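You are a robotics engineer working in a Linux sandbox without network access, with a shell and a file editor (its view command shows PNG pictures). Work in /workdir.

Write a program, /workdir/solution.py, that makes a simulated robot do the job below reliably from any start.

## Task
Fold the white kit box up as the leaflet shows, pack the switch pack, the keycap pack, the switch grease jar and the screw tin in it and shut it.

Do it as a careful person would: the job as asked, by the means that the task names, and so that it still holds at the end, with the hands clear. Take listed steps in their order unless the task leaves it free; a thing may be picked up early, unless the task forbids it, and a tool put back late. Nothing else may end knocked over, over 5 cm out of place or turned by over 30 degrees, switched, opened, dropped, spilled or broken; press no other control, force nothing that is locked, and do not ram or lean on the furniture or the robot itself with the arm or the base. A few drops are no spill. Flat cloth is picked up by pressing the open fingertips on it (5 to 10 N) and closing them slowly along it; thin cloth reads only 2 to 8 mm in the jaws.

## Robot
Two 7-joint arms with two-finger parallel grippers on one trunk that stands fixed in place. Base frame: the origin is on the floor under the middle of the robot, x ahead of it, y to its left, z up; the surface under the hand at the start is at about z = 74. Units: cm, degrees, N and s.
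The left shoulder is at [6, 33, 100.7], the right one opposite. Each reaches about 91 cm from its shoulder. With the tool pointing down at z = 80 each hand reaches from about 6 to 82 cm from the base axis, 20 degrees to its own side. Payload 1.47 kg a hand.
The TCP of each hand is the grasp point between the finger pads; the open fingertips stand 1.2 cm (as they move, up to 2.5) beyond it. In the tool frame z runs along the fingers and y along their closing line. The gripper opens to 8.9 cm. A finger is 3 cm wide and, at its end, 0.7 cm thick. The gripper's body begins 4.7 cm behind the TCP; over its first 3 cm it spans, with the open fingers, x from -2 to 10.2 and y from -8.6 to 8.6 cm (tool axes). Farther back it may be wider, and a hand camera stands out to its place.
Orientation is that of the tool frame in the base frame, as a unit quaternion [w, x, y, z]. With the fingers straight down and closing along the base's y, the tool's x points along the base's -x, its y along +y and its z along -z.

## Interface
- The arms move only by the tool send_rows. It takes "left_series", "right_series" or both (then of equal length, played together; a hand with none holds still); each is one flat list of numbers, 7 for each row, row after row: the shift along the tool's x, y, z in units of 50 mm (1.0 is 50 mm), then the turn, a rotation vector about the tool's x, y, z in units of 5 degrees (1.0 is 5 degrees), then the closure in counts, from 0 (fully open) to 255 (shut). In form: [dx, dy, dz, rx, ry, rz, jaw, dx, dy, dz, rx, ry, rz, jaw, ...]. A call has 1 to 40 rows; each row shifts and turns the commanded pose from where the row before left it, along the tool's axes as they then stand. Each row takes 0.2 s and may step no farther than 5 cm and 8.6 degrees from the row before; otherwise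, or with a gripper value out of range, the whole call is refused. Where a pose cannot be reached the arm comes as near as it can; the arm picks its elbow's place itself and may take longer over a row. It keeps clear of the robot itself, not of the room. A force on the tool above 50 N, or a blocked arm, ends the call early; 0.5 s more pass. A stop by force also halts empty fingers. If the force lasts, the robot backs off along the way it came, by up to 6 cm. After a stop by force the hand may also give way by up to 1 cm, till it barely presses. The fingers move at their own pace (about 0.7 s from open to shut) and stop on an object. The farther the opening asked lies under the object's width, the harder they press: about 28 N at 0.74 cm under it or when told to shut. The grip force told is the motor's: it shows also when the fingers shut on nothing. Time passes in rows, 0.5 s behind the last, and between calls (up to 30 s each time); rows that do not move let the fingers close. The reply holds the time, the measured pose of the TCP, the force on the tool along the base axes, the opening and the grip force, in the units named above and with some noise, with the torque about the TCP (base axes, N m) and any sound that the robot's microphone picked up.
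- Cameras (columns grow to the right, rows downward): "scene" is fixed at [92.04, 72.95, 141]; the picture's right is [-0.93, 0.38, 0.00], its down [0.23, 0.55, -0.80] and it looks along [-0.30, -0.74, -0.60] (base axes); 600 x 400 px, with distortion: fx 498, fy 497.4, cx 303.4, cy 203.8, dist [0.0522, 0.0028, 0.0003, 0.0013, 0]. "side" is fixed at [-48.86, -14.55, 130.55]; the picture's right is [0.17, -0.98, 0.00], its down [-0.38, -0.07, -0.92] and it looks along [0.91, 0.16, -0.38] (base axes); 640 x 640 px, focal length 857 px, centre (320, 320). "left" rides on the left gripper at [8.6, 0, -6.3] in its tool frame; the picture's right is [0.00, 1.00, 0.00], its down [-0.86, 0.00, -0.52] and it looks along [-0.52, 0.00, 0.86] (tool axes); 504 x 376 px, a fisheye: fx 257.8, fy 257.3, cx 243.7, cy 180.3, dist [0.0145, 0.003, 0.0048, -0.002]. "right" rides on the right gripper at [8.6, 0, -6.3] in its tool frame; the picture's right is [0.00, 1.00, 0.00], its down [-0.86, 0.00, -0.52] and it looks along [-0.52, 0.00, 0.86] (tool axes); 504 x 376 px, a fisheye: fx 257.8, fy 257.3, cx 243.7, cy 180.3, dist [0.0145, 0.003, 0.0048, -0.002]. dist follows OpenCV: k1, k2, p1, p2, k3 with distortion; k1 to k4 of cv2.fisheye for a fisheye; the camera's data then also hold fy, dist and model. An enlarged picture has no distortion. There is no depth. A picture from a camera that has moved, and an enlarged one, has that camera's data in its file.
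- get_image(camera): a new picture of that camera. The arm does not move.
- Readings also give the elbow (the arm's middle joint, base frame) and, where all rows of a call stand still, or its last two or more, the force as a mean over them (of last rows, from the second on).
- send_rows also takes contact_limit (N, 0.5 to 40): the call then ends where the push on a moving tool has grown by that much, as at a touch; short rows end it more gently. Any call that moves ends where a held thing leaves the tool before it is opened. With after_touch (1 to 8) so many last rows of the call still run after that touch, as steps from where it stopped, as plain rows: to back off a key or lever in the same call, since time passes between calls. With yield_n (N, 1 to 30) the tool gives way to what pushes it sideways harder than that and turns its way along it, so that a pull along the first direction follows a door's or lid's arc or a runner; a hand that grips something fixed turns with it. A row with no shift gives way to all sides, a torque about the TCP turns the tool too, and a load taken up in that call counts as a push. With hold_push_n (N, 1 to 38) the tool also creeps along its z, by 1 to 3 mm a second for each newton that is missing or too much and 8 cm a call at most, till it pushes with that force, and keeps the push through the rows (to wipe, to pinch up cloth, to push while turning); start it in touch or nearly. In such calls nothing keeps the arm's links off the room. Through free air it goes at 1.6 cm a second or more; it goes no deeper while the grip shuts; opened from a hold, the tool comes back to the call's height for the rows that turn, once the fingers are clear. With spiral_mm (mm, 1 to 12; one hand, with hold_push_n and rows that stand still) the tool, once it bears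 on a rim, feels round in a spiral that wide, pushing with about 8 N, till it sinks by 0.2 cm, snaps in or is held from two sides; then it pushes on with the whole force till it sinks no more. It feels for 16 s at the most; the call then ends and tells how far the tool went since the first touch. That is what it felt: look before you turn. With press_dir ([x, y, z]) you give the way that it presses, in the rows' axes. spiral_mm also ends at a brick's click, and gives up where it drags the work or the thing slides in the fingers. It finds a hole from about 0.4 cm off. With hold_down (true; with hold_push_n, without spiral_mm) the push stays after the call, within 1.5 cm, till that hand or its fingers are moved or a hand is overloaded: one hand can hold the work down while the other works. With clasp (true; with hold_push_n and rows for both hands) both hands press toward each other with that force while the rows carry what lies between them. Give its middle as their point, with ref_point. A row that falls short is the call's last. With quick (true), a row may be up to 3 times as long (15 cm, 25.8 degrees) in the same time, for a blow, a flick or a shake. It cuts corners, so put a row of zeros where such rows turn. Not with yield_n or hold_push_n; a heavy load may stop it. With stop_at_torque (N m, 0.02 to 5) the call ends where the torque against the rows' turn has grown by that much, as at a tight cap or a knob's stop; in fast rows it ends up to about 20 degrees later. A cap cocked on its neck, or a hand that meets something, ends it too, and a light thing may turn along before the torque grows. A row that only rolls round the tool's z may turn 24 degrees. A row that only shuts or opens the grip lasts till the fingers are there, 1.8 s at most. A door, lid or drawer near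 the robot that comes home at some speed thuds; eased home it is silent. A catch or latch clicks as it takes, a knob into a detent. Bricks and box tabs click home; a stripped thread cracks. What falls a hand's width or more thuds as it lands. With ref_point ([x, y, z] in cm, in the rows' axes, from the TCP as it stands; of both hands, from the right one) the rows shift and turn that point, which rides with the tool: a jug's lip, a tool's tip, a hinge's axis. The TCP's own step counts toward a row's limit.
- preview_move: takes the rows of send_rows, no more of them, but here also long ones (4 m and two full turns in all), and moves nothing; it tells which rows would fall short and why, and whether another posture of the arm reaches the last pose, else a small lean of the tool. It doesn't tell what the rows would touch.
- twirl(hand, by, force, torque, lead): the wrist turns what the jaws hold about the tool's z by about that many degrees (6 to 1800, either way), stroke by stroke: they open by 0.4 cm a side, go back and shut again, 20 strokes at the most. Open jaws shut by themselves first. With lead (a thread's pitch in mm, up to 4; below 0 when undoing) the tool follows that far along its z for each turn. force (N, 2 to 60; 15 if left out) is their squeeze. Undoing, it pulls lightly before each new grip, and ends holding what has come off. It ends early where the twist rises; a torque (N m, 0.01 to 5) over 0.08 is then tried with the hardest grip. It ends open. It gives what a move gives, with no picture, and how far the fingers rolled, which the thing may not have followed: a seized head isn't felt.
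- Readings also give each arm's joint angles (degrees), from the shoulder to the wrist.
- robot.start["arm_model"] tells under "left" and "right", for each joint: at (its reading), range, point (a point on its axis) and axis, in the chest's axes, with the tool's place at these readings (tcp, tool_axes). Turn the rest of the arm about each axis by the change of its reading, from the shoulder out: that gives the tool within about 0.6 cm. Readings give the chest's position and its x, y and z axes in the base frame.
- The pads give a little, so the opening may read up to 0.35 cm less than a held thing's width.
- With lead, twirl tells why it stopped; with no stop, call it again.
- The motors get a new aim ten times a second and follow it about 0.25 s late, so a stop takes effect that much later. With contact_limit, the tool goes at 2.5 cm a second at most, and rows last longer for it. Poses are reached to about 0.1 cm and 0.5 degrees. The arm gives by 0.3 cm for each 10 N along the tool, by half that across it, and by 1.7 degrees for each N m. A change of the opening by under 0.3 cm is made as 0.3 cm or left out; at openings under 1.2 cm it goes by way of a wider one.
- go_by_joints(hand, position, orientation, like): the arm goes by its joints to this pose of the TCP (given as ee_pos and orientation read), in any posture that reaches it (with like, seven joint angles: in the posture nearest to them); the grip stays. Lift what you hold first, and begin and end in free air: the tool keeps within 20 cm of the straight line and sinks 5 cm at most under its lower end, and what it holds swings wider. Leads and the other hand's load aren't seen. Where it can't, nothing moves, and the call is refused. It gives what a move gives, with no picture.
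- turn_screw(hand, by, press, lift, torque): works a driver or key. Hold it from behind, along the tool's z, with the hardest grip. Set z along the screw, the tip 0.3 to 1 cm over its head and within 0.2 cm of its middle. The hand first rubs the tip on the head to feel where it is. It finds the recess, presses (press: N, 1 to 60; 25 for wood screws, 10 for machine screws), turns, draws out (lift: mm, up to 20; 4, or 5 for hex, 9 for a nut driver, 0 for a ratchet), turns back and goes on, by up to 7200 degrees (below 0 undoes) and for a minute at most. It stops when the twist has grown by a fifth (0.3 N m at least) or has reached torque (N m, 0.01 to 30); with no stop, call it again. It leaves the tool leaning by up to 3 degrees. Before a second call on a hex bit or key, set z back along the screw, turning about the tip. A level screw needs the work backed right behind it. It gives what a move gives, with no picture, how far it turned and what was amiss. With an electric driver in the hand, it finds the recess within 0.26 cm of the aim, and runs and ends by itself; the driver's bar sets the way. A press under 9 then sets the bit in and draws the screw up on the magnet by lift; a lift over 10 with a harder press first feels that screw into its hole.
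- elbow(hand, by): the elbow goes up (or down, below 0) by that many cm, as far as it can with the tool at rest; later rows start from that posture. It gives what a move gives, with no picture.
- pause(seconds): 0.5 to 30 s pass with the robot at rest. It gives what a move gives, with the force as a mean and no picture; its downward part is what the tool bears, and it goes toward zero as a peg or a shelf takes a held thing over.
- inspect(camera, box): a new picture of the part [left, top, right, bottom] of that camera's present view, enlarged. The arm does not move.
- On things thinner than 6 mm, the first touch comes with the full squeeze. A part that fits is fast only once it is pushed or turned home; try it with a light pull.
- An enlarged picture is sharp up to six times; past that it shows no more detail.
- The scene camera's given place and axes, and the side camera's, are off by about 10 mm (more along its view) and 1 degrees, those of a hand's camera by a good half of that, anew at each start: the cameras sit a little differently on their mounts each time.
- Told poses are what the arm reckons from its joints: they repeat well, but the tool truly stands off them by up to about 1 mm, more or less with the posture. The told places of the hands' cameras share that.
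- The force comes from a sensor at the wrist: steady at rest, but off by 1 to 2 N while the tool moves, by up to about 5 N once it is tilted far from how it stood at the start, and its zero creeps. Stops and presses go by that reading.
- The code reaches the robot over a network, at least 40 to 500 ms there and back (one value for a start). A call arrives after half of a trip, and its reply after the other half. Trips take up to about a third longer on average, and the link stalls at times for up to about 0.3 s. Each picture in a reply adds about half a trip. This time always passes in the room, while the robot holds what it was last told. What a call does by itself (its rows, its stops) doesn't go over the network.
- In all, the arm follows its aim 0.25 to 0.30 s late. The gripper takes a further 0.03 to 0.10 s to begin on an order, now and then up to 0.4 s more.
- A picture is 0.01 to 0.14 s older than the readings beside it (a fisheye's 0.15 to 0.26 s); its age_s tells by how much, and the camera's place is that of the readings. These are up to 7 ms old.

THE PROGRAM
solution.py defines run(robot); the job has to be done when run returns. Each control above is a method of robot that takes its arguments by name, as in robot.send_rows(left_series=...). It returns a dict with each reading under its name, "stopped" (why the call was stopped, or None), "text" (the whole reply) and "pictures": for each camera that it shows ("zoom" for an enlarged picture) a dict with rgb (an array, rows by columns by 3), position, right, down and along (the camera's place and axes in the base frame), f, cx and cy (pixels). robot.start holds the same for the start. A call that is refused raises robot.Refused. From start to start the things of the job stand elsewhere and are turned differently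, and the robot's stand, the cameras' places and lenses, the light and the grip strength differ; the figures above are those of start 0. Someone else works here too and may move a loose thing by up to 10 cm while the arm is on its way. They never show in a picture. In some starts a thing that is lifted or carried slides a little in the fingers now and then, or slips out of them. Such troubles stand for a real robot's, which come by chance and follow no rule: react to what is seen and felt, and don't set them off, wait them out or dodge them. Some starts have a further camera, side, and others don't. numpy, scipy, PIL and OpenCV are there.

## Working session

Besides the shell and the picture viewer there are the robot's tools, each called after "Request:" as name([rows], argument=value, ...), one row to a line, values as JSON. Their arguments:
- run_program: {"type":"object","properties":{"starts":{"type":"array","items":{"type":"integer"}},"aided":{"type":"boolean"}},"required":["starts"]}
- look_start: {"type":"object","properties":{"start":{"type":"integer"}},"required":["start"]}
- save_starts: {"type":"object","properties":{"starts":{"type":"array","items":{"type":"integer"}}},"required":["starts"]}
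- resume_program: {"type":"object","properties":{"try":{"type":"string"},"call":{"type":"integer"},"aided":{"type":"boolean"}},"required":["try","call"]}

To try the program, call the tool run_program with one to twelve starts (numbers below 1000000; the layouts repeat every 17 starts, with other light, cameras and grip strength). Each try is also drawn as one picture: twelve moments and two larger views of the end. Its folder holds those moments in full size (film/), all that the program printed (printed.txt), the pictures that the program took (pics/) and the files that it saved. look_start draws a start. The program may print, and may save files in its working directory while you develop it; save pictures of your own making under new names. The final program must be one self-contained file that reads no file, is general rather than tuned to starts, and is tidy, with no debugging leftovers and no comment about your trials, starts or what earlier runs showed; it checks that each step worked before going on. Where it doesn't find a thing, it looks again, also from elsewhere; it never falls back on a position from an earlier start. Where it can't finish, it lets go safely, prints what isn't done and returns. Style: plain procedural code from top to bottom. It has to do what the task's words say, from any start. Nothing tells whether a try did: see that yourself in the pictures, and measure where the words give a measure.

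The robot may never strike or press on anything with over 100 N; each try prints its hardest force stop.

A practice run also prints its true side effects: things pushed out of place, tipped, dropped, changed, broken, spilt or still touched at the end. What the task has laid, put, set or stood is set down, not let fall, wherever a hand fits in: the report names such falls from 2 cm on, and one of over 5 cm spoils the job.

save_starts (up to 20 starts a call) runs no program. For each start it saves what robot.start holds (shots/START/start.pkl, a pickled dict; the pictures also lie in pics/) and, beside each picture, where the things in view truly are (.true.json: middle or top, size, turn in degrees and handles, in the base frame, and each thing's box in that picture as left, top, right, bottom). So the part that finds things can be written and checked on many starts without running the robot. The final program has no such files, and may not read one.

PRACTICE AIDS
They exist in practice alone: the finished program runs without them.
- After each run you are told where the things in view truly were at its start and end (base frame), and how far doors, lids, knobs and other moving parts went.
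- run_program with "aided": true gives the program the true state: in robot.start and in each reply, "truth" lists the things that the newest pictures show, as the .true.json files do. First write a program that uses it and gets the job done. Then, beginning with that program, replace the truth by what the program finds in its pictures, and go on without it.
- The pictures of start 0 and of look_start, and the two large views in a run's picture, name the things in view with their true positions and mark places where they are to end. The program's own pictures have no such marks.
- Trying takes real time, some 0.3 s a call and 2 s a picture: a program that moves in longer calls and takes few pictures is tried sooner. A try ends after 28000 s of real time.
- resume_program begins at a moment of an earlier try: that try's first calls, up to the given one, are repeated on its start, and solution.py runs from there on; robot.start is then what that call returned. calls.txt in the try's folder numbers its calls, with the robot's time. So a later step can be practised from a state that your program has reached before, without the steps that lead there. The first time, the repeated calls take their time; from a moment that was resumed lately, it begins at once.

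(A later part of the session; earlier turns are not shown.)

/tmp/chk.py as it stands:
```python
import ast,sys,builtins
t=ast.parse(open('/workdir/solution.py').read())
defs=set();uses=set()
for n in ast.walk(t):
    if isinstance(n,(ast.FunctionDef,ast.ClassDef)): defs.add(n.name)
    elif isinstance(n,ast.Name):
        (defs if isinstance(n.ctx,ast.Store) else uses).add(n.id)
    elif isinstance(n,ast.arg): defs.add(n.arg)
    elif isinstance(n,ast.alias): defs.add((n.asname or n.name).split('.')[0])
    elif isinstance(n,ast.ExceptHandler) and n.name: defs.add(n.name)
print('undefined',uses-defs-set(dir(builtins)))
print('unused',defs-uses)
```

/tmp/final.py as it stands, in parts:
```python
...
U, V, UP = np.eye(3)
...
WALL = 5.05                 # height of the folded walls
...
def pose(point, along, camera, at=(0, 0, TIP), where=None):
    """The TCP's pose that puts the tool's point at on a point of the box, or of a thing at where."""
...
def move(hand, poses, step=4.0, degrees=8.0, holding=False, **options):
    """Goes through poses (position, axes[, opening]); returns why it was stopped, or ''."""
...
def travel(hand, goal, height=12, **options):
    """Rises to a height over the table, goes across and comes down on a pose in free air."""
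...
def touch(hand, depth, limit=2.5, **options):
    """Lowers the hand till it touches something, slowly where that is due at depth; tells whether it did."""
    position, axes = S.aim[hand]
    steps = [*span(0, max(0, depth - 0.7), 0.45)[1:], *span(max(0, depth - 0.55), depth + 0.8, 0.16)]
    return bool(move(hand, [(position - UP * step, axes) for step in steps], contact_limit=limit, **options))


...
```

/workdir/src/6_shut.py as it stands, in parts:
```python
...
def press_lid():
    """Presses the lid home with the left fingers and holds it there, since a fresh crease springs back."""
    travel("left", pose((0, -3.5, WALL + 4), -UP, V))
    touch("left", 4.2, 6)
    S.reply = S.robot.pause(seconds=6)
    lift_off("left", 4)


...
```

```bash
cd /workdir; cat src/1_motion.py; ls; cat dev/sum.sh
```

```text
"""Fold the white kit box, pack the four things in it and shut it.

Places are given in the box's frame, in cm: the origin lies on the table under the middle of the
base, U points to the box's right, V back toward the lid and UP up.
"""
import re
from types import SimpleNamespace

import cv2
import numpy as np
from scipy.ndimage import gaussian_filter1d
from scipy.optimize import least_squares
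from scipy.spatial import cKDTree
from scipy.spatial.transform import Rotation

U, V, UP = np.eye(3)
TABLE_Z = 74.0
CARD = 0.3                  # thickness of the card
WALL = 5.05                 # height of the folded walls
OPEN = 8.89                 # widest opening of the jaws
TIP = 2.43                  # the shut fingertips stand this far beyond the TCP
FINGER = 1.5                # half the width of a finger

S = SimpleNamespace()       # the robot, its last reply and all that is known of the scene


class Stuck(Exception):
    """A step could not be done."""


# ---------------------------------------------------------------------------------- geometry

def sin(degrees):
    return np.sin(np.radians(degrees))


def cos(degrees):
    return np.cos(np.radians(degrees))


def unit(vector):
    return np.asarray(vector, float) / np.linalg.norm(vector)


def turn(axis, degrees):
    return Rotation.from_rotvec(np.radians(degrees) * unit(axis)).as_matrix()


def span(first, last, step):
    """Values from first to last, both included, at most step apart."""
    return np.linspace(first, last, int(np.ceil(abs(last - first) / step)) + 1)


def placed(points, where):
    """Points of a thing that stands on the table at where = (x, y, yaw), in the base frame."""
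    return np.asarray(points, float) @ turn(UP, where[2]).T + (where[0], where[1], TABLE_Z)


def local(points, where):
    """The inverse of placed."""
    return (np.asarray(points, float) - (where[0], where[1], TABLE_Z)) @ turn(UP, where[2])


def leaning(toward, degrees):
    """The way the fingers point when the hand leans over toward a side."""
    return -unit(toward) * sin(degrees) - UP * cos(degrees)


def spoke(out, degrees):
    """The direction of a panel that pointed out when flat, once it is folded up by degrees."""
    return out * cos(degrees) + UP * sin(degrees)


def swung(points, hinge, out, degrees):
    """Where points of such a panel get to."""
    return hinge + (points - hinge) @ turn(np.cross(out, UP), degrees).T


def apart(first, second):
    """How far two places (x, y, yaw) of the box differ, in cm at its far parts."""
    return np.linalg.norm(placed([20 * V, -15 * V], first) - placed([20 * V, -15 * V], second), axis=1).max()


def pose(point, along, camera, at=(0, 0, TIP), where=None):
    """The TCP's pose that puts the tool's point at on a point of the box, or of a thing at where."""
    where = S.box if where is None else where
    z = unit(along)
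    x = unit(camera - z * (z @ camera))
    axes = turn(UP, where[2]) @ np.column_stack([x, np.cross(z, x), z])
    return placed(point, where) - axes @ at, axes


def distance(first, second):
    """How far two poses differ, in cm at a point near the tool."""
    return np.linalg.norm(first[0] - second[0]) + 10 * np.linalg.norm(first[1] - second[1])


def tip_length(width):
    """How far the fingertips stand beyond the TCP at an opening."""
    return np.sqrt(5.5 ** 2 - (3.55 - (OPEN - width) / 2) ** 2) - 3.0


# ---------------------------------------------------------------------------------- the arms

def measured(hand):
    w, x, y, z = S.reply[hand + "_orientation"]
    return np.array(S.reply[hand + "_ee_pos"], float), Rotation.from_quat([x, y, z, w]).as_matrix()


def tip(hand, at=(0, 0, TIP)):
    position, axes = measured(hand)
    return local(position + axes @ at, S.box)


def force(hand):
    return np.array(S.reply[hand + "_ft_force"]) @ turn(UP, S.box[2])


def opening(hand):
    return S.reply[hand + "_grip_width"]


def shoulder(hand):
    return S.chest + S.arms[hand]["point"][0]


def forward(hand, joints):
    """The TCP's position and axes at these joint angles, and the Jacobian there."""
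    arm = S.arms[hand]
    axes, shift, points, spins = np.eye(3), S.chest, [], []
    for point, axis, at, angle in zip(arm["point"], arm["axis"], arm["at"], joints):
        points.append(axes @ point + shift)
        spins.append(axes @ axis)
        axes = axes @ turn(axis, angle - at)
        shift = points[-1] - axes @ point
    position = axes @ arm["tcp"] + shift
    jacobian = np.hstack([np.cross(spins, position - np.array(points)), spins]).T
    return position, axes @ np.transpose(arm["tool_axes"]), jacobian


def give(hand):
    """The matrix of how far the tool gives under a force, in cm per N along the base axes."""
    jacobian = forward(hand, S.reply[hand + "_joint angles"])[2][:3]
    return jacobian @ jacobian.T / 80000 + 0.0175 * np.eye(3)


def loaded(hand, goal, load):
    """The pose to command so that the tool stays at goal while load pushes on it."""
    return (goal[0] - S.give[hand] @ turn(UP, S.box[2]) @ load, *goal[1:])


def reaches(hand, goal):
    """Whether the wrist can get to where this pose needs it, with the arm still a little bent."""
    along = goal[1][:, 2]
    arm = goal[0] - 24.7 * along - shoulder(hand)
    return np.hypot(np.linalg.norm(np.cross(arm, along)) - 7.6, arm @ along) < 63


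def in_reach(hand, point, along, camera, where=None):
    """The fingers' direction along, tipped toward the shoulder by as little as reaching a point needs."""
    toward = local(shoulder(hand), S.box if where is None else where) - point
    for degrees in range(0, 46, 3):
        tipped = turn(np.cross(UP, toward), degrees) @ along
        if reaches(hand, pose(point, tipped, camera, where=where)):
            return tipped
    raise Stuck(f"a place is out of the {hand} hand's reach")


def move(hand, poses, step=4.0, degrees=8.0, holding=False, **options):
    """Goes through poses (position, axes[, opening]); returns why it was stopped, or ''."""
    position, axes = S.aim[hand]
    width, rows = S.width[hand], []
    for goal in poses:
        width = goal[2] if len(goal) > 2 else width
        spin = Rotation.from_matrix(axes.T @ goal[1]).as_rotvec()
        count = max(np.linalg.norm(goal[0] - position) / step, np.degrees(np.linalg.norm(spin)) / degrees)
        for part in np.linspace(0, 1, max(1, int(np.ceil(count - 1e-6))) + 1)[1:]:
            rows.append((position + (goal[0] - position) * part,
                         axes @ Rotation.from_rotvec(spin * part).as_matrix(), width))
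        position, axes = goal[:2]
    for first in range(0, len(rows), 40):
        series = []
        for position, axes, width in rows[first:first + 40]:
            before, frame = S.aim[hand]
            spin = Rotation.from_matrix(frame.T @ axes).as_rotvec(degrees=True)
            closure = np.clip(round(255 * (1 - width / OPEN)), 0, 255)
            series += [*((position - before) @ frame / 5), *(spin / 5), closure]
            S.aim[hand], S.width[hand] = (position, axes), width
        S.reply = S.robot.send_rows(**{hand + "_series": [float(n) for n in series]}, **options)
        S.clicks += sum(line.count("click") for line in S.reply["text"].splitlines() if line.startswith("heard"))
        why = S.reply["stopped"] or ("out of reach" if "out of reach" in S.reply["text"] else "")
        if why:
            S.aim[hand] = measured(hand)
            if "passed its limit" in why or "blocked" in why:
                raise Stuck(f"the {hand} hand ran into something")
            if why == "out of reach" or ("left the tool" in why and not holding):
                row = first + int(re.search(r"row (\d+)", S.reply["stopped"] or S.reply["text"])[1]) - 1
                if why != "out of reach":
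                    return move(hand, rows[row:], step, degrees, **options)
                if distance(S.aim[hand], rows[row]) < 1.5:
                    return move(hand, rows[row + 1:], step, degrees, holding, **options)
            if "left the tool" in why:
                print(f"What the {hand} hand held slipped out of its fingers.")
            return why
    return ""


def shift(hand, by, **options):
    position, axes = S.aim[hand]
    return move(hand, [(position + turn(UP, S.box[2]) @ by, axes)], **options)


def jaws(hand, width):
    if width != S.width[hand]:
        move(hand, [(*S.aim[hand], width)])


def route(hand, start, goal):
    """Poses from start to goal, rolling the way round that keeps the last joint in its range."""
    swing = Rotation.align_vectors([goal[1][:, 2]], [start[1][:, 2]])[0]
    roll = Rotation.from_matrix((swing.as_matrix() @ start[1]).T @ goal[1]).as_rotvec(degrees=True)[2]
    ways = []
    for angle in (roll, roll - np.copysign(360, roll)):
        count = max(abs(angle) / 7.5, np.linalg.norm(goal[0] - start[0]) / 4, swing.magnitude() / 0.1)
        poses = [(start[0] + (goal[0] - start[0]) * part,
                  Rotation.from_rotvec(swing.as_rotvec() * part).as_matrix() @ start[1] @ turn(UP, angle * part))
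                 for part in np.linspace(0, 1, int(count * 1.15) + 2)[1:]]
        joints = np.array(S.reply[hand + "_joint angles"], float)
        for position, axes in poses + poses[-1:]:
            now, frame, jacobian = forward(hand, joints)
            jacobian[3:] *= 20
            error = np.r_[position - now, 20 * Rotation.from_matrix(axes @ frame.T).as_rotvec()]
            joints += np.degrees(jacobian.T @ np.linalg.solve(jacobian @ jacobian.T + 4 * np.eye(6), error))
        ways.append((abs(joints[6]), poses))
        if abs(joints[6]) < 160:
            break
    return min(ways, key=lambda way: way[0])[1]


def unfold_arm(hand, goal):
    """Goes by the joints to a pose high in free air, in the plain posture with the elbow up."""
    ahead, camera = (np.degrees(np.arctan2(y, x)) for x, y, _ in (goal[0] - shoulder(hand), goal[1][:, 0]))
    side = 1 if hand == "left" else -1
    like = [-side * ahead, 10, 0, 120, 0, 50, side * ((camera - ahead + 180) % 360 - 180)]
    quaternion = np.roll(Rotation.from_matrix(goal[1]).as_quat(), 1)
    try:
        S.reply = S.robot.go_by_joints(hand=hand, position=goal[0].tolist(), orientation=quaternion.tolist(),
                                       like=[float(angle) for angle in like])
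    except S.robot.Refused:
        pass
    S.aim[hand] = measured(hand)


def travel(hand, goal, height=12, **options):
    """Rises to a height over the table, goes across and comes down on a pose in free air."""
    for again in (False, True):
        start, above = [(np.r_[position[:2], max(position[2], TABLE_Z + height)], axes)
                        for position, axes in (S.aim[hand], goal[:2])]
        down = [(np.r_[goal[0][:2], z], goal[1]) for z in span(above[0][2], goal[0][2], 2.5)]
        why = move(hand, [start, start] + route(hand, start, above) + down + [goal[:2]], 4.9, 8.5, **options)
        if "left the tool" in why:
            return why
        S.aim[hand] = measured(hand)
        wound_up = abs(S.reply[hand + "_joint angles"][2]) > 30
        if not why and (again or not wound_up):
            if distance(S.aim[hand], goal) > 0.15:
                move(hand, [goal[:2]])
            S.give[hand] = give(hand)
            return ""
        if again or why not in ("", "out of reach"):
            raise Stuck(f"the {hand} hand could not get to its place ({why})")
        high = (np.r_[S.aim[hand][0][:2], max(S.aim[hand][0][2], TABLE_Z + 22)], S.aim[hand][1])
        move(hand, [high])
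        unfold_arm(hand, S.aim[hand])


def touch(hand, depth, limit=2.5, **options):
    """Lowers the hand till it touches something, slowly where that is due at depth; tells whether it did."""
    position, axes = S.aim[hand]
    steps = [*span(0, max(0, depth - 0.7), 0.45)[1:], *span(max(0, depth - 0.55), depth + 0.8, 0.16)]
    return bool(move(hand, [(position - UP * step, axes) for step in steps], contact_limit=limit, **options))


def bear_down(hand, newtons):
    """Presses straight down and keeps pressing while the other hand works."""
    way = -unit(give(hand) @ UP)
    move(hand, [S.aim[hand]] * 5, hold_push_n=float(newtons * -way[2]), hold_down=True,
         press_dir=[float(n) for n in way @ S.aim[hand][1]])
    S.give[hand] = give(hand)
    S.aim[hand] = loaded(hand, measured(hand), UP * (force(hand) @ UP))


def lift_off(hand, height=2):
    """Takes the load off the tool the way it was put on, then raises it."""
    position, axes = measured(hand)
    move(hand, [(position, axes), (position + UP * height, axes)], step=1)
    S.aim[hand] = measured(hand)


def wake(robot):
    S.robot, S.reply = robot, robot.start
    S.arms, S.chest = robot.start["arm_model"], np.array(robot.start["chest position"], float)
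    S.aim = {hand: measured(hand) for hand in ("left", "right")}
    S.give = {hand: give(hand) for hand in S.aim}
    S.width = {hand: OPEN for hand in S.aim}
    S.mount = {hand: np.zeros(6) for hand in S.aim}
    S.box, S.table, S.depth, S.clicks = np.zeros(3), np.zeros(3), np.inf, 0
dev
pics
runs
shots
solution.py
src
start0
#!/bin/bash
cd /workdir; for r in runs/$1*; do python3 - $r <<'P'
import re,sys
r=sys.argv[1]; L=open(r+'/log.txt').read(); out=[]
ab=lambda n:''.join(w[0] for w in n.split())
for l in L.splitlines():
    l=l.strip(); g=lambda k:(re.search(r'\b'+k+r'[=~](-?\d+)',l) or [0,'?'])[1]
    if m:=re.match(r'\} (crease|fold_ear|raise_lid) \w+ (.*?) (\d).*-> (?:np.)?(True|False)',l):
        k={'right wing':'rlw','left wing':'llw','flap':'lf'}.get(m[2],ab(m[2])); out.append(f"{k}{g(k)}"+('' if m[4]=='True' else '!F'))
    elif m:=re.match(r'\} (prise|roll_front_wall|lock_front_wall|is_shut|set_down).*-> (?:np.)?(True|False)',l):
        if m[2]=='False': out.append(m[1][:5]+'!F')
        elif m[1][:4] in('roll','lock'): out.append(f"{m[1][:4]}({g('fw')},{g('wt')},{g('iw')})")
        elif m[1]=='is_shut': out.append(f"shut({g('bw')},{g('l')},{g('lf')})")
    elif l.startswith('} take'): out.append('t')
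    elif l.startswith('} pack'): out.append('P')
    elif l.startswith('} hold'): out.append('h')
    elif l.startswith('>>') and 'click' not in l: out.append('['+re.sub(r'\(the readings.*','',l[3:])[:90]+']')
    elif 'Stuck' in l or 'Error' in l: out.append(l[-80:])
print(r[5:],' '.join(out),'|',open(r+'/printed.txt').read().strip()[:300])
P
done
```

```bash
cd /workdir; python3 - <<'P'
p='src/6_shut.py'; s=open(p).read()
old='''    """Presses the lid home with the left fingers and holds it there, since a fresh crease springs back."""
    travel("left", pose((0, -3.5, WALL + 4), -UP, V))
    touch("left", 4.2, 6)
'''
new='''    """Presses the lid down flush with the walls and holds it there, since a fresh crease springs back."""
    travel("left", pose((0, -3.5, WALL + 4), -UP, V))
    move("left", [pose((0, -3.5, WALL - 0.1), -UP, V)], step=0.3, contact_limit=8)
'''
assert old in s
open(p,'w').write(s.replace(old,new))
P
cp /tmp/final.py /tmp/solution_083.py; cat src/[0-9]_*.py > solution.py; python /tmp/chk.py; cp solution.py /tmp/final.py; grep -n "^BACK" solution.py; ls runs | tail -14; ls runs/083*5100* | head -20
```

```text
undefined set()
unused {'half', '_', 'colour', 'slack', 'moment', 'run'}
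679:BACK = np.array([0, 6.15, CARD / 2])
082_start711
082_start714
083_start12345
083_start23456
083_start34567
083_start45680
083_start5100
083_start5108
083_start5115
083_start56789
083_start6003
083_start7219
083_start8346
083_start9022
calls.txt
film
film.png
pics
printed.txt
solution.py
```

Request:
run_program(starts=[81001,81002,81003,81005,81007,81009,81010,81012,81013,81014,81015,81016])

```text
start 81001: the program ran to its end; ended at 928 s after 497 calls; force stops 0; side effects: none; picture: runs/084_start81001/film.png
truly, at the start (base frame, cm): white kit box middle [43.1, -17.9, 74.1], turned -80.0 degrees; switch pack middle [36.7, 7.1, 74.9], turned 129.0 degrees; white kit box inside top [43.3, -17.9, 74.3], turned -80.0 degrees; keycap pack middle [46.4, 5.8, 74.8], turned -97.0 degrees; switch grease jar middle [53.8, 22.8, 75.0], turned 82.0 degrees; screw tin middle [53.0, 5.3, 74.8], turned 20.0 degrees; white kit box front wall middle [34.6, -19.5, 74.1], turned to -0.0 degrees (shut 90.0, open 0.0); white kit box back wall middle [51.5, -16.3, 74.1], turned to -0.0 degrees (shut 90.0, open 0.0); white kit box wall top middle [32.0, -19.9, 74.1], turned to -0.0 degrees (shut 90.0, open 0.0); kit box leaflet middle [68.5, 20.9, 87.3], turned -89.0 degrees; white kit box right side middle [45.4, -30.3, 74.1], turned to 0.0 degrees (shut 90.0, open 0.0); white kit box left side middle [40.8, -5.5, 74.1], turned to 0.0 degrees (shut 90.0, open 0.0); white kit box inner wall middle [29.3, -20.4, 74.1], turned to -0.0 degrees (shut 90.0, open 0.0); white kit box right front ear middle [36.8, -31.8, 74.1], turned to -0.0 degrees (shut 90.0, open 0.0); white kit box left front ear middle [32.2, -7.1, 74.1], turned to -0.0 degrees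 (shut 90.0, open 0.0); white kit box right back ear middle [53.7, -28.7, 74.1], turned to 0.0 degrees (shut 90.0, open 0.0)
truly, at the end (base frame, cm): white kit box middle [39.3, -15.3, 74.1], turned -124.0 degrees; switch pack middle [45.4, -2.4, 74.9], turned 145.0 degrees; white kit box inside top [39.4, -15.4, 74.3], turned -124.0 degrees; keycap pack middle [46.4, 5.8, 74.8], turned -97.0 degrees; switch grease jar middle [53.8, 22.8, 75.0], turned 82.0 degrees; screw tin middle [53.0, 5.3, 74.8], turned 20.0 degrees; white kit box left side middle [45.0, -6.8, 76.6], turned to 88.9 degrees (shut 90.0, open 0.0); white kit box left front ear middle [38.6, -6.0, 76.6], turned to 89.6 degrees (shut 90.0, open 0.0); white kit box left back ear middle [48.3, -12.3, 76.6], turned to 89.5 degrees (shut 90.0, open 0.0); white kit box right lid wing middle [45.5, -31.4, 81.5], turned to 85.4 degrees (shut 90.0, open 0.0); white kit box wall top middle [34.5, -12.0, 79.0], turned to 80.8 degrees (shut 90.0, open 0.0); white kit box left lid wing middle [56.5, -15.1, 81.5], turned to 88.0 degrees (shut 90.0, open 0.0); white kit box inner wall middle [34.8, -12.2, 76.7], turned to 98.3 degrees (shut 90.0, open 0.0); white kit box front wall middle [34.2, -11.8, 76.6], turned to 89.5 degrees (shut 90.0, open 0.0); white kit box back wall middle [46.1, -19.9, 75.5], turned to 33.2 degrees (shut 90.0, open 0.0); white kit box lid flap middle [55.0, -25.9, 84.9], turned to 73.8 degrees (shut 90.0, open 0.0)
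truly, parts that move: white kit box front wall turns from 90 (shut) to 0 (open) degrees: -0 at the start, -0 to 90.1 on the way, 89.5 at the end; white kit box back wall turns from 90 (shut) to 0 (open) degrees: -0 at the start, -0.3 to 42.6 on the way, 33.2 at the end; white kit box wall top turns from 90 (shut) to 0 (open) degrees: -0 at the start, -0 to 98.1 on the way, 80.8 at the end; white kit box right side turns from 90 (shut) to 0 (open) degrees: 0 at the start, 0 to 138.8 on the way, 88.7 at the end; white kit box left side turns from 90 (shut) to 0 (open) degrees: 0 at the start, 0 to 138.4 on the way, 88.9 at the end; white kit box inner wall turns from 90 (shut) to 0 (open) degrees: -0 at the start, -0 to 109 on the way, 98.3 at the end; white kit box right front ear turns from 90 (shut) to 0 (open) degrees: -0 at the start, -9 to 130 on the way, 89.6 at the end; white kit box left front ear turns from 90 (shut) to 0 (open) degrees: -0 at the start, -8.1 to 130.9 on the way, 89.6 at the end
What the left hand held slipped out of its fingers.
Stopped: the switch pack could not be packed. Not done: pack the four things; shut the lid.

start 81002: the program ran to its end; ended at 1175 s after 589 calls; force stops 0; side effects: none; picture: runs/084_start81002/film.png
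truly, at the start (base frame, cm): white kit box middle [57.4, -11.5, 74.1], turned -135.0 degrees; switch pack middle [72.0, 15.6, 74.9], turned -156.0 degrees; white kit box inside top [57.5, -11.6, 74.3], turned -135.0 degrees; keycap pack middle [82.7, 13.5, 74.8], turned -166.0 degrees; switch grease jar middle [71.7, 5.4, 75.0], turned -75.0 degrees; screw tin middle [76.3, 22.5, 74.8], turned -79.0 degrees; white kit box right front ear middle [42.3, -14.2, 74.1], turned to -0.0 degrees (shut 90.0, open 0.0); white kit box right side middle [48.5, -20.4, 74.1], turned to 0.0 degrees (shut 90.0, open 0.0); white kit box front wall middle [51.3, -5.4, 74.1], turned to -0.0 degrees (shut 90.0, open 0.0); white kit box wall top middle [49.3, -3.5, 74.1], turned to -0.0 degrees (shut 90.0, open 0.0); white kit box inner wall middle [47.4, -1.6, 74.1], turned to -0.0 degrees (shut 90.0, open 0.0); white kit box right back ear middle [54.5, -26.4, 74.1], turned to 0.0 degrees (shut 90.0, open 0.0); white kit box back wall middle [63.4, -17.6, 74.1], turned to -0.0 degrees (shut 90.0, open 0.0); white kit box left front ear middle [60.0, 3.6, 74.1], turned to -0.0 degrees (shut 90.0, open 0.0); white kit box left side middle [66.2, -2.6, 74.1], turned to 0.0 degrees (shut 90.0, open 0.0); white kit box right lid wing middle [61.2, -31.5, 74.1], turned to 0.0 degrees (shut 90.0, open 0.0)
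truly, at the end (base frame, cm): white kit box middle [44.4, -10.4, 74.1], turned -130.0 degrees; switch pack middle [48.1, -6.4, 75.2], turned 140.0 degrees; white kit box inside top [44.6, -10.5, 74.3], turned -130.0 degrees; keycap pack middle [45.3, -10.4, 75.1], turned -40.0 degrees; switch grease jar middle [40.0, -13.2, 75.3], turned -71.0 degrees; screw tin middle [42.9, -16.0, 75.1], turned -75.0 degrees; white kit box lid middle [45.0, -10.9, 78.9], turned to 93.0 degrees (shut 90.0, open 0.0); white kit box wall top middle [39.9, -6.7, 79.0], turned to 81.7 degrees (shut 90.0, open 0.0); white kit box lid flap middle [40.6, -7.2, 76.9], turned to 86.7 degrees (shut 90.0, open 0.0); white kit box inner wall middle [40.2, -6.9, 76.7], turned to 97.3 degrees (shut 90.0, open 0.0); white kit box front wall middle [39.7, -6.4, 76.6], turned to 89.5 degrees (shut 90.0, open 0.0); white kit box back wall middle [49.2, -14.4, 76.6], turned to 87.4 degrees (shut 90.0, open 0.0); white kit box left lid wing middle [51.0, -3.3, 77.1], turned to 90.5 degrees (shut 90.0, open 0.0); white kit box right lid wing middle [38.5, -18.2, 77.1], turned to 87.7 degrees (shut 90.0, open 0.0); white kit box right front ear middle [35.3, -12.2, 76.6], turned to 89.6 degrees (shut 90.0, open 0.0); white kit box left front ear middle [44.6, -1.1, 76.6], turned to 89.6 degrees (shut 90.0, open 0.0)
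truly, parts that move: white kit box right front ear turns from 90 (shut) to 0 (open) degrees: -0 at the start, -9.4 to 130.5 on the way, 89.6 at the end; white kit box right side turns from 90 (shut) to 0 (open) degrees: 0 at the start, 0 to 139 on the way, 89.5 at the end; white kit box front wall turns from 90 (shut) to 0 (open) degrees: -0 at the start, -0.1 to 92.9 on the way, 89.5 at the end; white kit box wall top turns from 90 (shut) to 0 (open) degrees: -0 at the start, -0.7 to 97.8 on the way, 81.7 at the end; white kit box inner wall turns from 90 (shut) to 0 (open) degrees: -0 at the start, -0.7 to 109.4 on the way, 97.3 at the end; white kit box right back ear turns from 90 (shut) to 0 (open) degrees: 0 at the start, -9.3 to 172 on the way, 91.3 at the end; white kit box back wall turns from 90 (shut) to 0 (open) degrees: -0 at the start, -0.3 to 87.4 on the way, 87.4 at the end; white kit box left front ear turns from 90 (shut) to 0 (open) degrees: -0 at the start, -8.4 to 130.2 on the way, 89.6 at the end
The box is folded, packed and shut.

start 81003: the program ran to its end; ended at 1155 s after 619 calls; force stops 0; side effects: none; picture: runs/084_start81003/film.png
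truly, at the start (base frame, cm): white kit box middle [55.5, -7.6, 74.1], turned -157.0 degrees; switch pack middle [74.5, 23.6, 74.9], turned 94.0 degrees; white kit box inside top [55.6, -7.8, 74.3], turned -157.0 degrees; keycap pack middle [82.1, 11.1, 74.8], turned -25.0 degrees; switch grease jar middle [75.4, 7.6, 75.0], turned -103.0 degrees; screw tin middle [91.0, 22.0, 74.8], turned 138.0 degrees; white kit box right back ear middle [47.3, -20.4, 74.1], turned to 0.0 degrees (shut 90.0, open 0.0); white kit box right lid wing middle [51.7, -27.7, 74.1], turned to 0.0 degrees (shut 90.0, open 0.0); white kit box back wall middle [58.9, -15.5, 74.1], turned to -0.0 degrees (shut 90.0, open 0.0); white kit box lid middle [62.1, -22.9, 74.1], turned to -0.0 degrees (shut 90.0, open 0.0); white kit box right side middle [43.9, -12.6, 74.1], turned to 0.0 degrees (shut 90.0, open 0.0); white kit box lid flap middle [65.1, -29.9, 74.1], turned to 0.0 degrees (shut 90.0, open 0.0); white kit box right front ear middle [40.5, -4.6, 74.1], turned to -0.0 degrees (shut 90.0, open 0.0); white kit box front wall middle [52.1, 0.3, 74.1], turned to -0.0 degrees (shut 90.0, open 0.0); white kit box left back ear middle [70.4, -10.5, 74.1], turned to 0.0 degrees (shut 90.0, open 0.0); white kit box left lid wing middle [72.7, -18.6, 74.1], turned to 0.0 degrees (shut 90.0, open 0.0)
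truly, at the end (base frame, cm): white kit box middle [45.7, -9.4, 74.1], turned -130.0 degrees; switch pack middle [49.0, -5.5, 75.2], turned 140.0 degrees; white kit box inside top [45.8, -9.5, 74.3], turned -130.0 degrees; keycap pack middle [46.9, -9.6, 75.1], turned 141.0 degrees; switch grease jar middle [41.1, -12.3, 75.3], turned -113.0 degrees; screw tin middle [44.1, -15.0, 75.1], turned 124.0 degrees; white kit box lid middle [46.2, -9.9, 78.9], turned to 93.1 degrees (shut 90.0, open 0.0); white kit box wall top middle [41.2, -5.7, 79.0], turned to 81.1 degrees (shut 90.0, open 0.0); white kit box lid flap middle [41.8, -6.2, 76.9], turned to 86.6 degrees (shut 90.0, open 0.0); white kit box inner wall middle [41.5, -5.9, 76.7], turned to 98.0 degrees (shut 90.0, open 0.0); white kit box back wall middle [50.5, -13.4, 76.6], turned to 87.4 degrees (shut 90.0, open 0.0); white kit box front wall middle [40.9, -5.5, 76.6], turned to 89.5 degrees (shut 90.0, open 0.0); white kit box right lid wing middle [39.8, -17.2, 77.1], turned to 87.7 degrees (shut 90.0, open 0.0); white kit box left lid wing middle [52.2, -2.3, 77.1], turned to 90.5 degrees (shut 90.0, open 0.0); white kit box right front ear middle [36.6, -11.3, 76.6], turned to 89.6 degrees (shut 90.0, open 0.0); white kit box right back ear middle [45.4, -18.9, 76.6], turned to 89.4 degrees (shut 90.0, open 0.0)
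truly, parts that move: white kit box right back ear turns from 90 (shut) to 0 (open) degrees: 0 at the start, -8.1 to 172 on the way, 89.4 at the end; white kit box right lid wing turns from 90 (shut) to 0 (open) degrees: 0 at the start, 0 to 144.6 on the way, 87.7 at the end; white kit box back wall turns from 90 (shut) to 0 (open) degrees: -0 at the start, -0.5 to 87.4 on the way, 87.4 at the end; white kit box lid turns from 90 (shut) to 0 (open) degrees: -0 at the start, -1.2 to 93.1 on the way, 93.1 at the end; white kit box right side turns from 90 (shut) to 0 (open) degrees: 0 at the start, 0 to 138.4 on the way, 89.5 at the end; white kit box lid flap turns from 90 (shut) to 0 (open) degrees: 0 at the start, 0 to 131.2 on the way, 86.6 at the end; white kit box right front ear turns from 90 (shut) to 0 (open) degrees: -0 at the start, -8.1 to 132.6 on the way, 89.6 at the end; white kit box front wall turns from 90 (shut) to 0 (open) degrees: -0 at the start, -0.1 to 93.3 on the way, 89.5 at the end
The left wing does not stand as it should yet.
The box is folded, packed and shut.

start 81005: the program ran to its end; ended at 1209 s after 546 calls; force stops 0; side effects: none; picture: runs/084_start81005/film.png
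truly, at the start (base frame, cm): white kit box middle [52.8, -9.9, 74.1], turned -123.0 degrees; switch pack middle [75.5, 6.0, 74.9], turned 62.0 degrees; white kit box inside top [53.0, -10.0, 74.3], turned -123.0 degrees; keycap pack middle [67.8, 19.0, 74.8], turned 1.0 degrees; switch grease jar middle [58.3, 11.6, 75.0], turned -107.0 degrees; screw tin middle [72.2, 11.8, 74.8], turned -147.0 degrees; white kit box right front ear middle [38.7, -15.8, 74.1], turned to -0.0 degrees (shut 90.0, open 0.0); white kit box right side middle [46.0, -20.5, 74.1], turned to 0.0 degrees (shut 90.0, open 0.0); white kit box front wall middle [45.6, -5.3, 74.1], turned to -0.0 degrees (shut 90.0, open 0.0); white kit box wall top middle [43.3, -3.8, 74.1], turned to -0.0 degrees (shut 90.0, open 0.0); white kit box inner wall middle [41.0, -2.4, 74.1], turned to -0.0 degrees (shut 90.0, open 0.0); white kit box right back ear middle [53.2, -25.1, 74.1], turned to 0.0 degrees (shut 90.0, open 0.0); white kit box back wall middle [60.0, -14.6, 74.1], turned to -0.0 degrees (shut 90.0, open 0.0); white kit box left front ear middle [52.2, 5.3, 74.1], turned to -0.0 degrees (shut 90.0, open 0.0); white kit box left side middle [59.6, 0.6, 74.1], turned to 0.0 degrees (shut 90.0, open 0.0); white kit box right lid wing middle [60.9, -28.7, 74.1], turned to 0.0 degrees (shut 90.0, open 0.0)
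truly, at the end (base frame, cm): white kit box middle [42.3, -6.7, 74.1], turned -127.0 degrees; switch pack middle [45.6, -2.6, 75.2], turned 143.0 degrees; white kit box inside top [42.4, -6.8, 74.3], turned -127.0 degrees; keycap pack middle [43.4, -6.8, 75.1], turned 143.0 degrees; switch grease jar middle [37.9, -9.6, 75.3], turned -114.0 degrees; screw tin middle [41.0, -12.5, 75.1], turned -154.0 degrees; white kit box lid middle [42.8, -7.1, 78.9], turned to 93.4 degrees (shut 90.0, open 0.0); white kit box wall top middle [37.6, -3.2, 79.0], turned to 82.2 degrees (shut 90.0, open 0.0); white kit box lid flap middle [38.3, -3.7, 76.8], turned to 86.2 degrees (shut 90.0, open 0.0); white kit box inner wall middle [37.9, -3.4, 76.7], turned to 96.9 degrees (shut 90.0, open 0.0); white kit box front wall middle [37.3, -3.0, 76.6], turned to 89.4 degrees (shut 90.0, open 0.0); white kit box back wall middle [47.3, -10.5, 76.6], turned to 87.4 degrees (shut 90.0, open 0.0); white kit box left lid wing middle [48.5, 0.8, 77.1], turned to 90.2 degrees (shut 90.0, open 0.0); white kit box right lid wing middle [36.8, -14.8, 77.1], turned to 87.8 degrees (shut 90.0, open 0.0); white kit box right front ear middle [33.2, -9.0, 76.6], turned to 89.6 degrees (shut 90.0, open 0.0); white kit box left front ear middle [42.0, 2.6, 76.6], turned to 89.6 degrees (shut 90.0, open 0.0)
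truly, parts that move: white kit box right front ear turns from 90 (shut) to 0 (open) degrees: -0 at the start, -7.6 to 130.7 on the way, 89.6 at the end; white kit box right side turns from 90 (shut) to 0 (open) degrees: 0 at the start, 0 to 138.2 on the way, 89.5 at the end; white kit box front wall turns from 90 (shut) to 0 (open) degrees: -0 at the start, -0 to 90.2 on the way, 89.4 at the end; white kit box wall top turns from 90 (shut) to 0 (open) degrees: -0 at the start, -0.4 to 98.1 on the way, 82.2 at the end; white kit box inner wall turns from 90 (shut) to 0 (open) degrees: -0 at the start, -0.4 to 109.9 on the way, 96.9 at the end; white kit box right back ear turns from 90 (shut) to 0 (open) degrees: 0 at the start, -7.6 to 171.4 on the way, 89.4 at the end; white kit box back wall turns from 90 (shut) to 0 (open) degrees: -0 at the start, -0.1 to 87.4 on the way, 87.4 at the end; white kit box left front ear turns from 90 (shut) to 0 (open) degrees: -0 at the start, -8.6 to 129.8 on the way, 89.6 at the end
The box is folded, packed and shut.

start 81007: the program ran to its end; ended at 1101 s after 584 calls; force stops 0; side effects: none; picture: runs/084_start81007/film.png
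truly, at the start (base frame, cm): white kit box middle [57.3, -11.8, 74.1], turned -138.0 degrees; switch pack middle [71.5, 8.6, 74.9], turned -114.0 degrees; white kit box inside top [57.4, -11.9, 74.3], turned -138.0 degrees; keycap pack middle [82.2, 7.6, 74.8], turned -113.0 degrees; switch grease jar middle [74.4, 0.8, 75.0], turned 104.0 degrees; screw tin middle [76.6, 17.5, 74.8], turned -41.0 degrees; white kit box right front ear middle [42.1, -13.7, 74.1], turned to -0.0 degrees (shut 90.0, open 0.0); white kit box right side middle [48.0, -20.2, 74.1], turned to 0.0 degrees (shut 90.0, open 0.0); white kit box left front ear middle [60.8, 3.1, 74.1], turned to -0.0 degrees (shut 90.0, open 0.0); white kit box right back ear middle [53.7, -26.5, 74.1], turned to 0.0 degrees (shut 90.0, open 0.0); white kit box front wall middle [51.6, -5.4, 74.1], turned to -0.0 degrees (shut 90.0, open 0.0); white kit box wall top middle [49.7, -3.4, 74.1], turned to -0.0 degrees (shut 90.0, open 0.0); white kit box inner wall middle [47.9, -1.4, 74.1], turned to -0.0 degrees (shut 90.0, open 0.0); white kit box back wall middle [63.1, -18.2, 74.1], turned to -0.0 degrees (shut 90.0, open 0.0); white kit box right lid wing middle [60.1, -32.0, 74.1], turned to 0.0 degrees (shut 90.0, open 0.0); white kit box left side middle [66.7, -3.4, 74.1], turned to 0.0 degrees (shut 90.0, open 0.0)
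truly, at the end (base frame, cm): white kit box middle [45.8, -9.4, 74.1], turned -129.0 degrees; switch pack middle [49.4, -5.4, 75.2], turned -39.0 degrees; white kit box inside top [45.9, -9.5, 74.3], turned -129.0 degrees; keycap pack middle [47.0, -9.5, 75.1], turned -39.0 degrees; switch grease jar middle [41.4, -12.2, 75.3], turned 110.0 degrees; screw tin middle [44.4, -15.0, 75.1], turned -42.0 degrees; white kit box lid middle [46.3, -9.9, 78.9], turned to 92.6 degrees (shut 90.0, open 0.0); white kit box wall top middle [41.3, -5.7, 79.0], turned to 82.1 degrees (shut 90.0, open 0.0); white kit box lid flap middle [41.9, -6.3, 77.0], turned to 87.0 degrees (shut 90.0, open 0.0); white kit box inner wall middle [41.6, -6.0, 76.7], turned to 97.0 degrees (shut 90.0, open 0.0); white kit box front wall middle [41.0, -5.5, 76.6], turned to 89.4 degrees (shut 90.0, open 0.0); white kit box back wall middle [50.7, -13.4, 76.6], turned to 87.3 degrees (shut 90.0, open 0.0); white kit box left lid wing middle [52.3, -2.1, 77.2], turned to 87.7 degrees (shut 90.0, open 0.0); white kit box right lid wing middle [40.0, -17.3, 77.2], turned to 87.7 degrees (shut 90.0, open 0.0); white kit box left front ear middle [45.8, -0.1, 76.6], turned to 89.6 degrees (shut 90.0, open 0.0); white kit box right front ear middle [36.7, -11.4, 76.6], turned to 89.6 degrees (shut 90.0, open 0.0)
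truly, parts that move: white kit box right front ear turns from 90 (shut) to 0 (open) degrees: -0 at the start, -9.2 to 128.8 on the way, 89.6 at the end; white kit box right side turns from 90 (shut) to 0 (open) degrees: 0 at the start, 0 to 138.9 on the way, 89.5 at the end; white kit box left front ear turns from 90 (shut) to 0 (open) degrees: -0 at the start, -8.1 to 130.4 on the way, 89.6 at the end; white kit box right back ear turns from 90 (shut) to 0 (open) degrees: 0 at the start, -9.1 to 170.4 on the way, 89.6 at the end; white kit box front wall turns from 90 (shut) to 0 (open) degrees: -0 at the start, -0 to 92.8 on the way, 89.4 at the end; white kit box wall top turns from 90 (shut) to 0 (open) degrees: -0 at the start, -0.4 to 97.9 on the way, 82.1 at the end; white kit box inner wall turns from 90 (shut) to 0 (open) degrees: -0 at the start, -0.1 to 109 on the way, 97 at the end; white kit box back wall turns from 90 (shut) to 0 (open) degrees: -0 at the start, -0.1 to 87.3 on the way, 87.3 at the end
The box is folded, packed and shut.

start 81009: the program ran to its end; ended at 1138 s after 548 calls; force stops 0; side effects: none; picture: runs/084_start81009/film.png
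truly, at the start (base frame, cm): white kit box middle [44.7, -11.1, 74.1], turned -138.0 degrees; switch pack middle [62.7, 4.8, 74.9], turned -118.0 degrees; white kit box inside top [44.8, -11.2, 74.3], turned -138.0 degrees; keycap pack middle [63.4, 23.6, 74.8], turned 49.0 degrees; switch grease jar middle [59.2, 13.8, 75.0], turned 123.0 degrees; screw tin middle [69.0, 16.3, 74.8], turned -104.0 degrees; white kit box back wall middle [50.4, -17.5, 74.1], turned to -0.0 degrees (shut 90.0, open 0.0); white kit box front wall middle [38.9, -4.7, 74.1], turned to -0.0 degrees (shut 90.0, open 0.0); white kit box right side middle [35.3, -19.5, 74.1], turned to 0.0 degrees (shut 90.0, open 0.0); white kit box wall top middle [37.1, -2.7, 74.1], turned to -0.0 degrees (shut 90.0, open 0.0); white kit box right back ear middle [41.0, -25.8, 74.1], turned to 0.0 degrees (shut 90.0, open 0.0); white kit box left side middle [54.0, -2.7, 74.1], turned to 0.0 degrees (shut 90.0, open 0.0); white kit box right front ear middle [29.5, -13.0, 74.1], turned to -0.0 degrees (shut 90.0, open 0.0); white kit box lid middle [55.8, -23.4, 74.1], turned to -0.0 degrees (shut 90.0, open 0.0); white kit box inner wall middle [35.3, -0.7, 74.1], turned to -0.0 degrees (shut 90.0, open 0.0); white kit box left back ear middle [59.7, -9.0, 74.1], turned to 0.0 degrees (shut 90.0, open 0.0)
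truly, at the end (base frame, cm): white kit box middle [35.2, -6.3, 74.1], turned -135.0 degrees; switch pack middle [39.1, -2.7, 75.2], turned -45.0 degrees; white kit box inside top [35.3, -6.4, 74.3], turned -135.0 degrees; keycap pack middle [36.3, -6.4, 75.1], turned 135.0 degrees; switch grease jar middle [30.3, -8.5, 75.3], turned 108.0 degrees; screw tin middle [33.2, -11.8, 75.1], turned -120.0 degrees; white kit box lid middle [35.7, -6.8, 78.9], turned to 92.8 degrees (shut 90.0, open 0.0); white kit box wall top middle [31.0, -2.2, 79.0], turned to 81.7 degrees (shut 90.0, open 0.0); white kit box lid flap middle [31.6, -2.7, 76.9], turned to 86.8 degrees (shut 90.0, open 0.0); white kit box inner wall middle [31.3, -2.4, 76.7], turned to 97.4 degrees (shut 90.0, open 0.0); white kit box front wall middle [30.8, -1.9, 76.6], turned to 89.5 degrees (shut 90.0, open 0.0); white kit box back wall middle [39.6, -10.7, 76.6], turned to 87.4 degrees (shut 90.0, open 0.0); white kit box right lid wing middle [28.6, -13.5, 77.2], turned to 87.7 degrees (shut 90.0, open 0.0); white kit box left lid wing middle [42.4, 0.3, 77.2], turned to 88.7 degrees (shut 90.0, open 0.0); white kit box right front ear middle [25.9, -7.3, 76.6], turned to 89.6 degrees (shut 90.0, open 0.0); white kit box left front ear middle [36.1, 3.0, 76.6], turned to 89.6 degrees (shut 90.0, open 0.0)
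truly, parts that move: white kit box back wall turns from 90 (shut) to 0 (open) degrees: -0 at the start, -0.4 to 87.4 on the way, 87.4 at the end; white kit box front wall turns from 90 (shut) to 0 (open) degrees: -0 at the start, -0 to 90.2 on the way, 89.5 at the end; white kit box right side turns from 90 (shut) to 0 (open) degrees: 0 at the start, 0 to 138.5 on the way, 89.6 at the end; white kit box wall top turns from 90 (shut) to 0 (open) degrees: -0 at the start, -0.6 to 97.9 on the way, 81.7 at the end; white kit box right back ear turns from 90 (shut) to 0 (open) degrees: 0 at the start, -8.3 to 170.8 on the way, 90.4 at the end; white kit box left side turns from 90 (shut) to 0 (open) degrees: 0 at the start, 0 to 138.1 on the way, 89.6 at the end; white kit box right front ear turns from 90 (shut) to 0 (open) degrees: -0 at the start, -8.3 to 129.5 on the way, 89.6 at the end; white kit box lid turns from 90 (shut) to 0 (open) degrees: -0 at the start, -0.9 to 92.9 on the way, 92.8 at the end
The box is folded, packed and shut.

start 81010: the program ran to its end; ended at 1130 s after 581 calls; force stops 0; side effects: none; picture: runs/084_start81010/film.png
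truly, at the start (base frame, cm): white kit box middle [53.9, -22.9, 74.1], turned -116.0 degrees; switch pack middle [67.5, -6.3, 74.9], turned -109.0 degrees; white kit box inside top [54.1, -23.0, 74.3], turned -116.0 degrees; keycap pack middle [80.7, 15.0, 74.8], turned -100.0 degrees; switch grease jar middle [77.3, 0.8, 75.0], turned 160.0 degrees; screw tin middle [64.2, 1.3, 74.8], turned -150.0 degrees; white kit box wall top middle [43.8, -17.9, 74.1], turned to -0.0 degrees (shut 90.0, open 0.0); white kit box inner wall middle [41.4, -16.7, 74.1], turned to -0.0 degrees (shut 90.0, open 0.0); white kit box front wall middle [46.2, -19.1, 74.1], turned to -0.0 degrees (shut 90.0, open 0.0); white kit box right front ear middle [40.5, -30.3, 74.1], turned to -0.0 degrees (shut 90.0, open 0.0); white kit box left front ear middle [51.7, -7.8, 74.1], turned to -0.0 degrees (shut 90.0, open 0.0); white kit box right side middle [48.3, -34.2, 74.1], turned to 0.0 degrees (shut 90.0, open 0.0); white kit box left side middle [59.5, -11.7, 74.1], turned to 0.0 degrees (shut 90.0, open 0.0); white kit box back wall middle [61.6, -26.8, 74.1], turned to -0.0 degrees (shut 90.0, open 0.0); white kit box right back ear middle [56.0, -38.0, 74.1], turned to 0.0 degrees (shut 90.0, open 0.0); white kit box left back ear middle [67.1, -15.5, 74.1], turned to 0.0 degrees (shut 90.0, open 0.0)
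truly, at the end (base frame, cm): white kit box middle [46.0, -15.8, 74.1], turned -134.0 degrees; switch pack middle [49.9, -12.2, 75.2], turned -44.0 degrees; white kit box inside top [46.1, -15.9, 74.3], turned -134.0 degrees; keycap pack middle [47.1, -16.0, 75.1], turned -44.0 degrees; switch grease jar middle [41.2, -18.2, 75.3], turned -155.0 degrees; screw tin middle [44.0, -21.3, 75.1], turned -150.0 degrees; white kit box lid middle [46.5, -16.3, 78.9], turned to 93.3 degrees (shut 90.0, open 0.0); white kit box wall top middle [41.8, -11.7, 79.0], turned to 82.3 degrees (shut 90.0, open 0.0); white kit box lid flap middle [42.4, -12.3, 76.8], turned to 86.3 degrees (shut 90.0, open 0.0); white kit box inner wall middle [42.0, -12.0, 76.7], turned to 96.7 degrees (shut 90.0, open 0.0); white kit box front wall middle [41.5, -11.5, 76.6], turned to 89.4 degrees (shut 90.0, open 0.0); white kit box back wall middle [50.4, -20.2, 76.6], turned to 87.4 degrees (shut 90.0, open 0.0); white kit box right lid wing middle [39.5, -23.1, 77.1], turned to 87.8 degrees (shut 90.0, open 0.0); white kit box left lid wing middle [53.0, -9.2, 77.1], turned to 90.3 degrees (shut 90.0, open 0.0); white kit box right front ear middle [36.7, -16.9, 76.6], turned to 89.6 degrees (shut 90.0, open 0.0); white kit box left front ear middle [46.8, -6.5, 76.6], turned to 89.6 degrees (shut 90.0, open 0.0)
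truly, parts that move: white kit box wall top turns from 90 (shut) to 0 (open) degrees: -0 at the start, -0.7 to 98.2 on the way, 82.3 at the end; white kit box inner wall turns from 90 (shut) to 0 (open) degrees: -0 at the start, -0.7 to 108.7 on the way, 96.7 at the end; white kit box front wall turns from 90 (shut) to 0 (open) degrees: -0 at the start, -0.1 to 90 on the way, 89.4 at the end; white kit box right front ear turns from 90 (shut) to 0 (open) degrees: -0 at the start, -6.4 to 128.9 on the way, 89.6 at the end; white kit box left front ear turns from 90 (shut) to 0 (open) degrees: -0 at the start, -8.8 to 128.6 on the way, 89.6 at the end; white kit box right side turns from 90 (shut) to 0 (open) degrees: 0 at the start, 0 to 137.6 on the way, 89.5 at the end; white kit box left side turns from 90 (shut) to 0 (open) degrees: 0 at the start, 0 to 138.8 on the way, 89.5 at the end; white kit box back wall turns from 90 (shut) to 0 (open) degrees: -0 at the start, -0.1 to 87.4 on the way, 87.4 at the end
The box is folded, packed and shut.

start 81012: the program ran to its end; ended at 982 s after 547 calls; force stops 0; side effects: none; picture: runs/084_start81012/film.png
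truly, at the start (base frame, cm): white kit box middle [44.2, -10.4, 74.1], turned -136.0 degrees; switch pack middle [61.3, 1.4, 74.9], turned -37.0 degrees; white kit box inside top [44.3, -10.5, 74.3], turned -136.0 degrees; keycap pack middle [64.4, 8.9, 74.8], turned 129.0 degrees; switch grease jar middle [72.3, 13.4, 75.0], turned -65.0 degrees; screw tin middle [78.7, 18.2, 74.8], turned -49.0 degrees; white kit box back wall middle [50.2, -16.5, 74.1], turned to -0.0 degrees (shut 90.0, open 0.0); white kit box right side middle [35.2, -19.2, 74.1], turned to 0.0 degrees (shut 90.0, open 0.0); white kit box right back ear middle [41.2, -25.3, 74.1], turned to 0.0 degrees (shut 90.0, open 0.0); white kit box left front ear middle [47.0, 4.6, 74.1], turned to -0.0 degrees (shut 90.0, open 0.0); white kit box front wall middle [38.2, -4.3, 74.1], turned to -0.0 degrees (shut 90.0, open 0.0); white kit box lid middle [55.8, -22.3, 74.1], turned to -0.0 degrees (shut 90.0, open 0.0); white kit box right front ear middle [29.1, -12.9, 74.1], turned to -0.0 degrees (shut 90.0, open 0.0); white kit box wall top middle [36.3, -2.3, 74.1], turned to -0.0 degrees (shut 90.0, open 0.0); white kit box right lid wing middle [47.8, -30.5, 74.1], turned to 0.0 degrees (shut 90.0, open 0.0); white kit box left side middle [53.2, -1.6, 74.1], turned to 0.0 degrees (shut 90.0, open 0.0)
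truly, at the end (base frame, cm): white kit box middle [38.5, -9.4, 74.1], turned -130.0 degrees; switch pack middle [42.1, -5.6, 75.2], turned -40.0 degrees; white kit box inside top [38.7, -9.5, 74.3], turned -130.0 degrees; keycap pack middle [39.7, -9.3, 75.1], turned 140.0 degrees; switch grease jar middle [33.9, -12.3, 75.3], turned -75.0 degrees; screw tin middle [37.0, -15.2, 75.1], turned -50.0 degrees; white kit box lid middle [39.1, -9.8, 78.9], turned to 93.5 degrees (shut 90.0, open 0.0); white kit box wall top middle [34.0, -5.6, 79.0], turned to 81.8 degrees (shut 90.0, open 0.0); white kit box lid flap middle [34.7, -6.1, 76.8], turned to 86.2 degrees (shut 90.0, open 0.0); white kit box inner wall middle [34.3, -5.8, 76.7], turned to 97.3 degrees (shut 90.0, open 0.0); white kit box front wall middle [33.8, -5.4, 76.6], turned to 89.5 degrees (shut 90.0, open 0.0); white kit box back wall middle [43.3, -13.4, 76.6], turned to 87.4 degrees (shut 90.0, open 0.0); white kit box right lid wing middle [32.6, -17.1, 77.1], turned to 87.8 degrees (shut 90.0, open 0.0); white kit box left lid wing middle [45.1, -2.3, 77.1], turned to 90.3 degrees (shut 90.0, open 0.0); white kit box right front ear middle [29.4, -11.1, 76.6], turned to 89.6 degrees (shut 90.0, open 0.0); white kit box right back ear middle [38.2, -18.9, 76.6], turned to 89.4 degrees (shut 90.0, open 0.0)
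truly, parts that move: white kit box back wall turns from 90 (shut) to 0 (open) degrees: -0 at the start, -0.2 to 87.4 on the way, 87.4 at the end; white kit box right side turns from 90 (shut) to 0 (open) degrees: 0 at the start, 0 to 136.6 on the way, 89.5 at the end; white kit box right back ear turns from 90 (shut) to 0 (open) degrees: 0 at the start, -4.4 to 172 on the way, 89.4 at the end; white kit box left front ear turns from 90 (shut) to 0 (open) degrees: -0 at the start, -10.2 to 127.7 on the way, 89.6 at the end; white kit box front wall turns from 90 (shut) to 0 (open) degrees: -0 at the start, -0.1 to 90.1 on the way, 89.5 at the end; white kit box lid turns from 90 (shut) to 0 (open) degrees: -0 at the start, -0.7 to 93.5 on the way, 93.5 at the end; white kit box right front ear turns from 90 (shut) to 0 (open) degrees: -0 at the start, -4.4 to 129.2 on the way, 89.6 at the end; white kit box wall top turns from 90 (shut) to 0 (open) degrees: -0 at the start, -0.7 to 98.1 on the way, 81.8 at the end
The box is folded, packed and shut.

start 81013: the program ran to its end; ended at 1177 s after 635 calls; force stops 0; side effects: none; picture: runs/084_start81013/film.png
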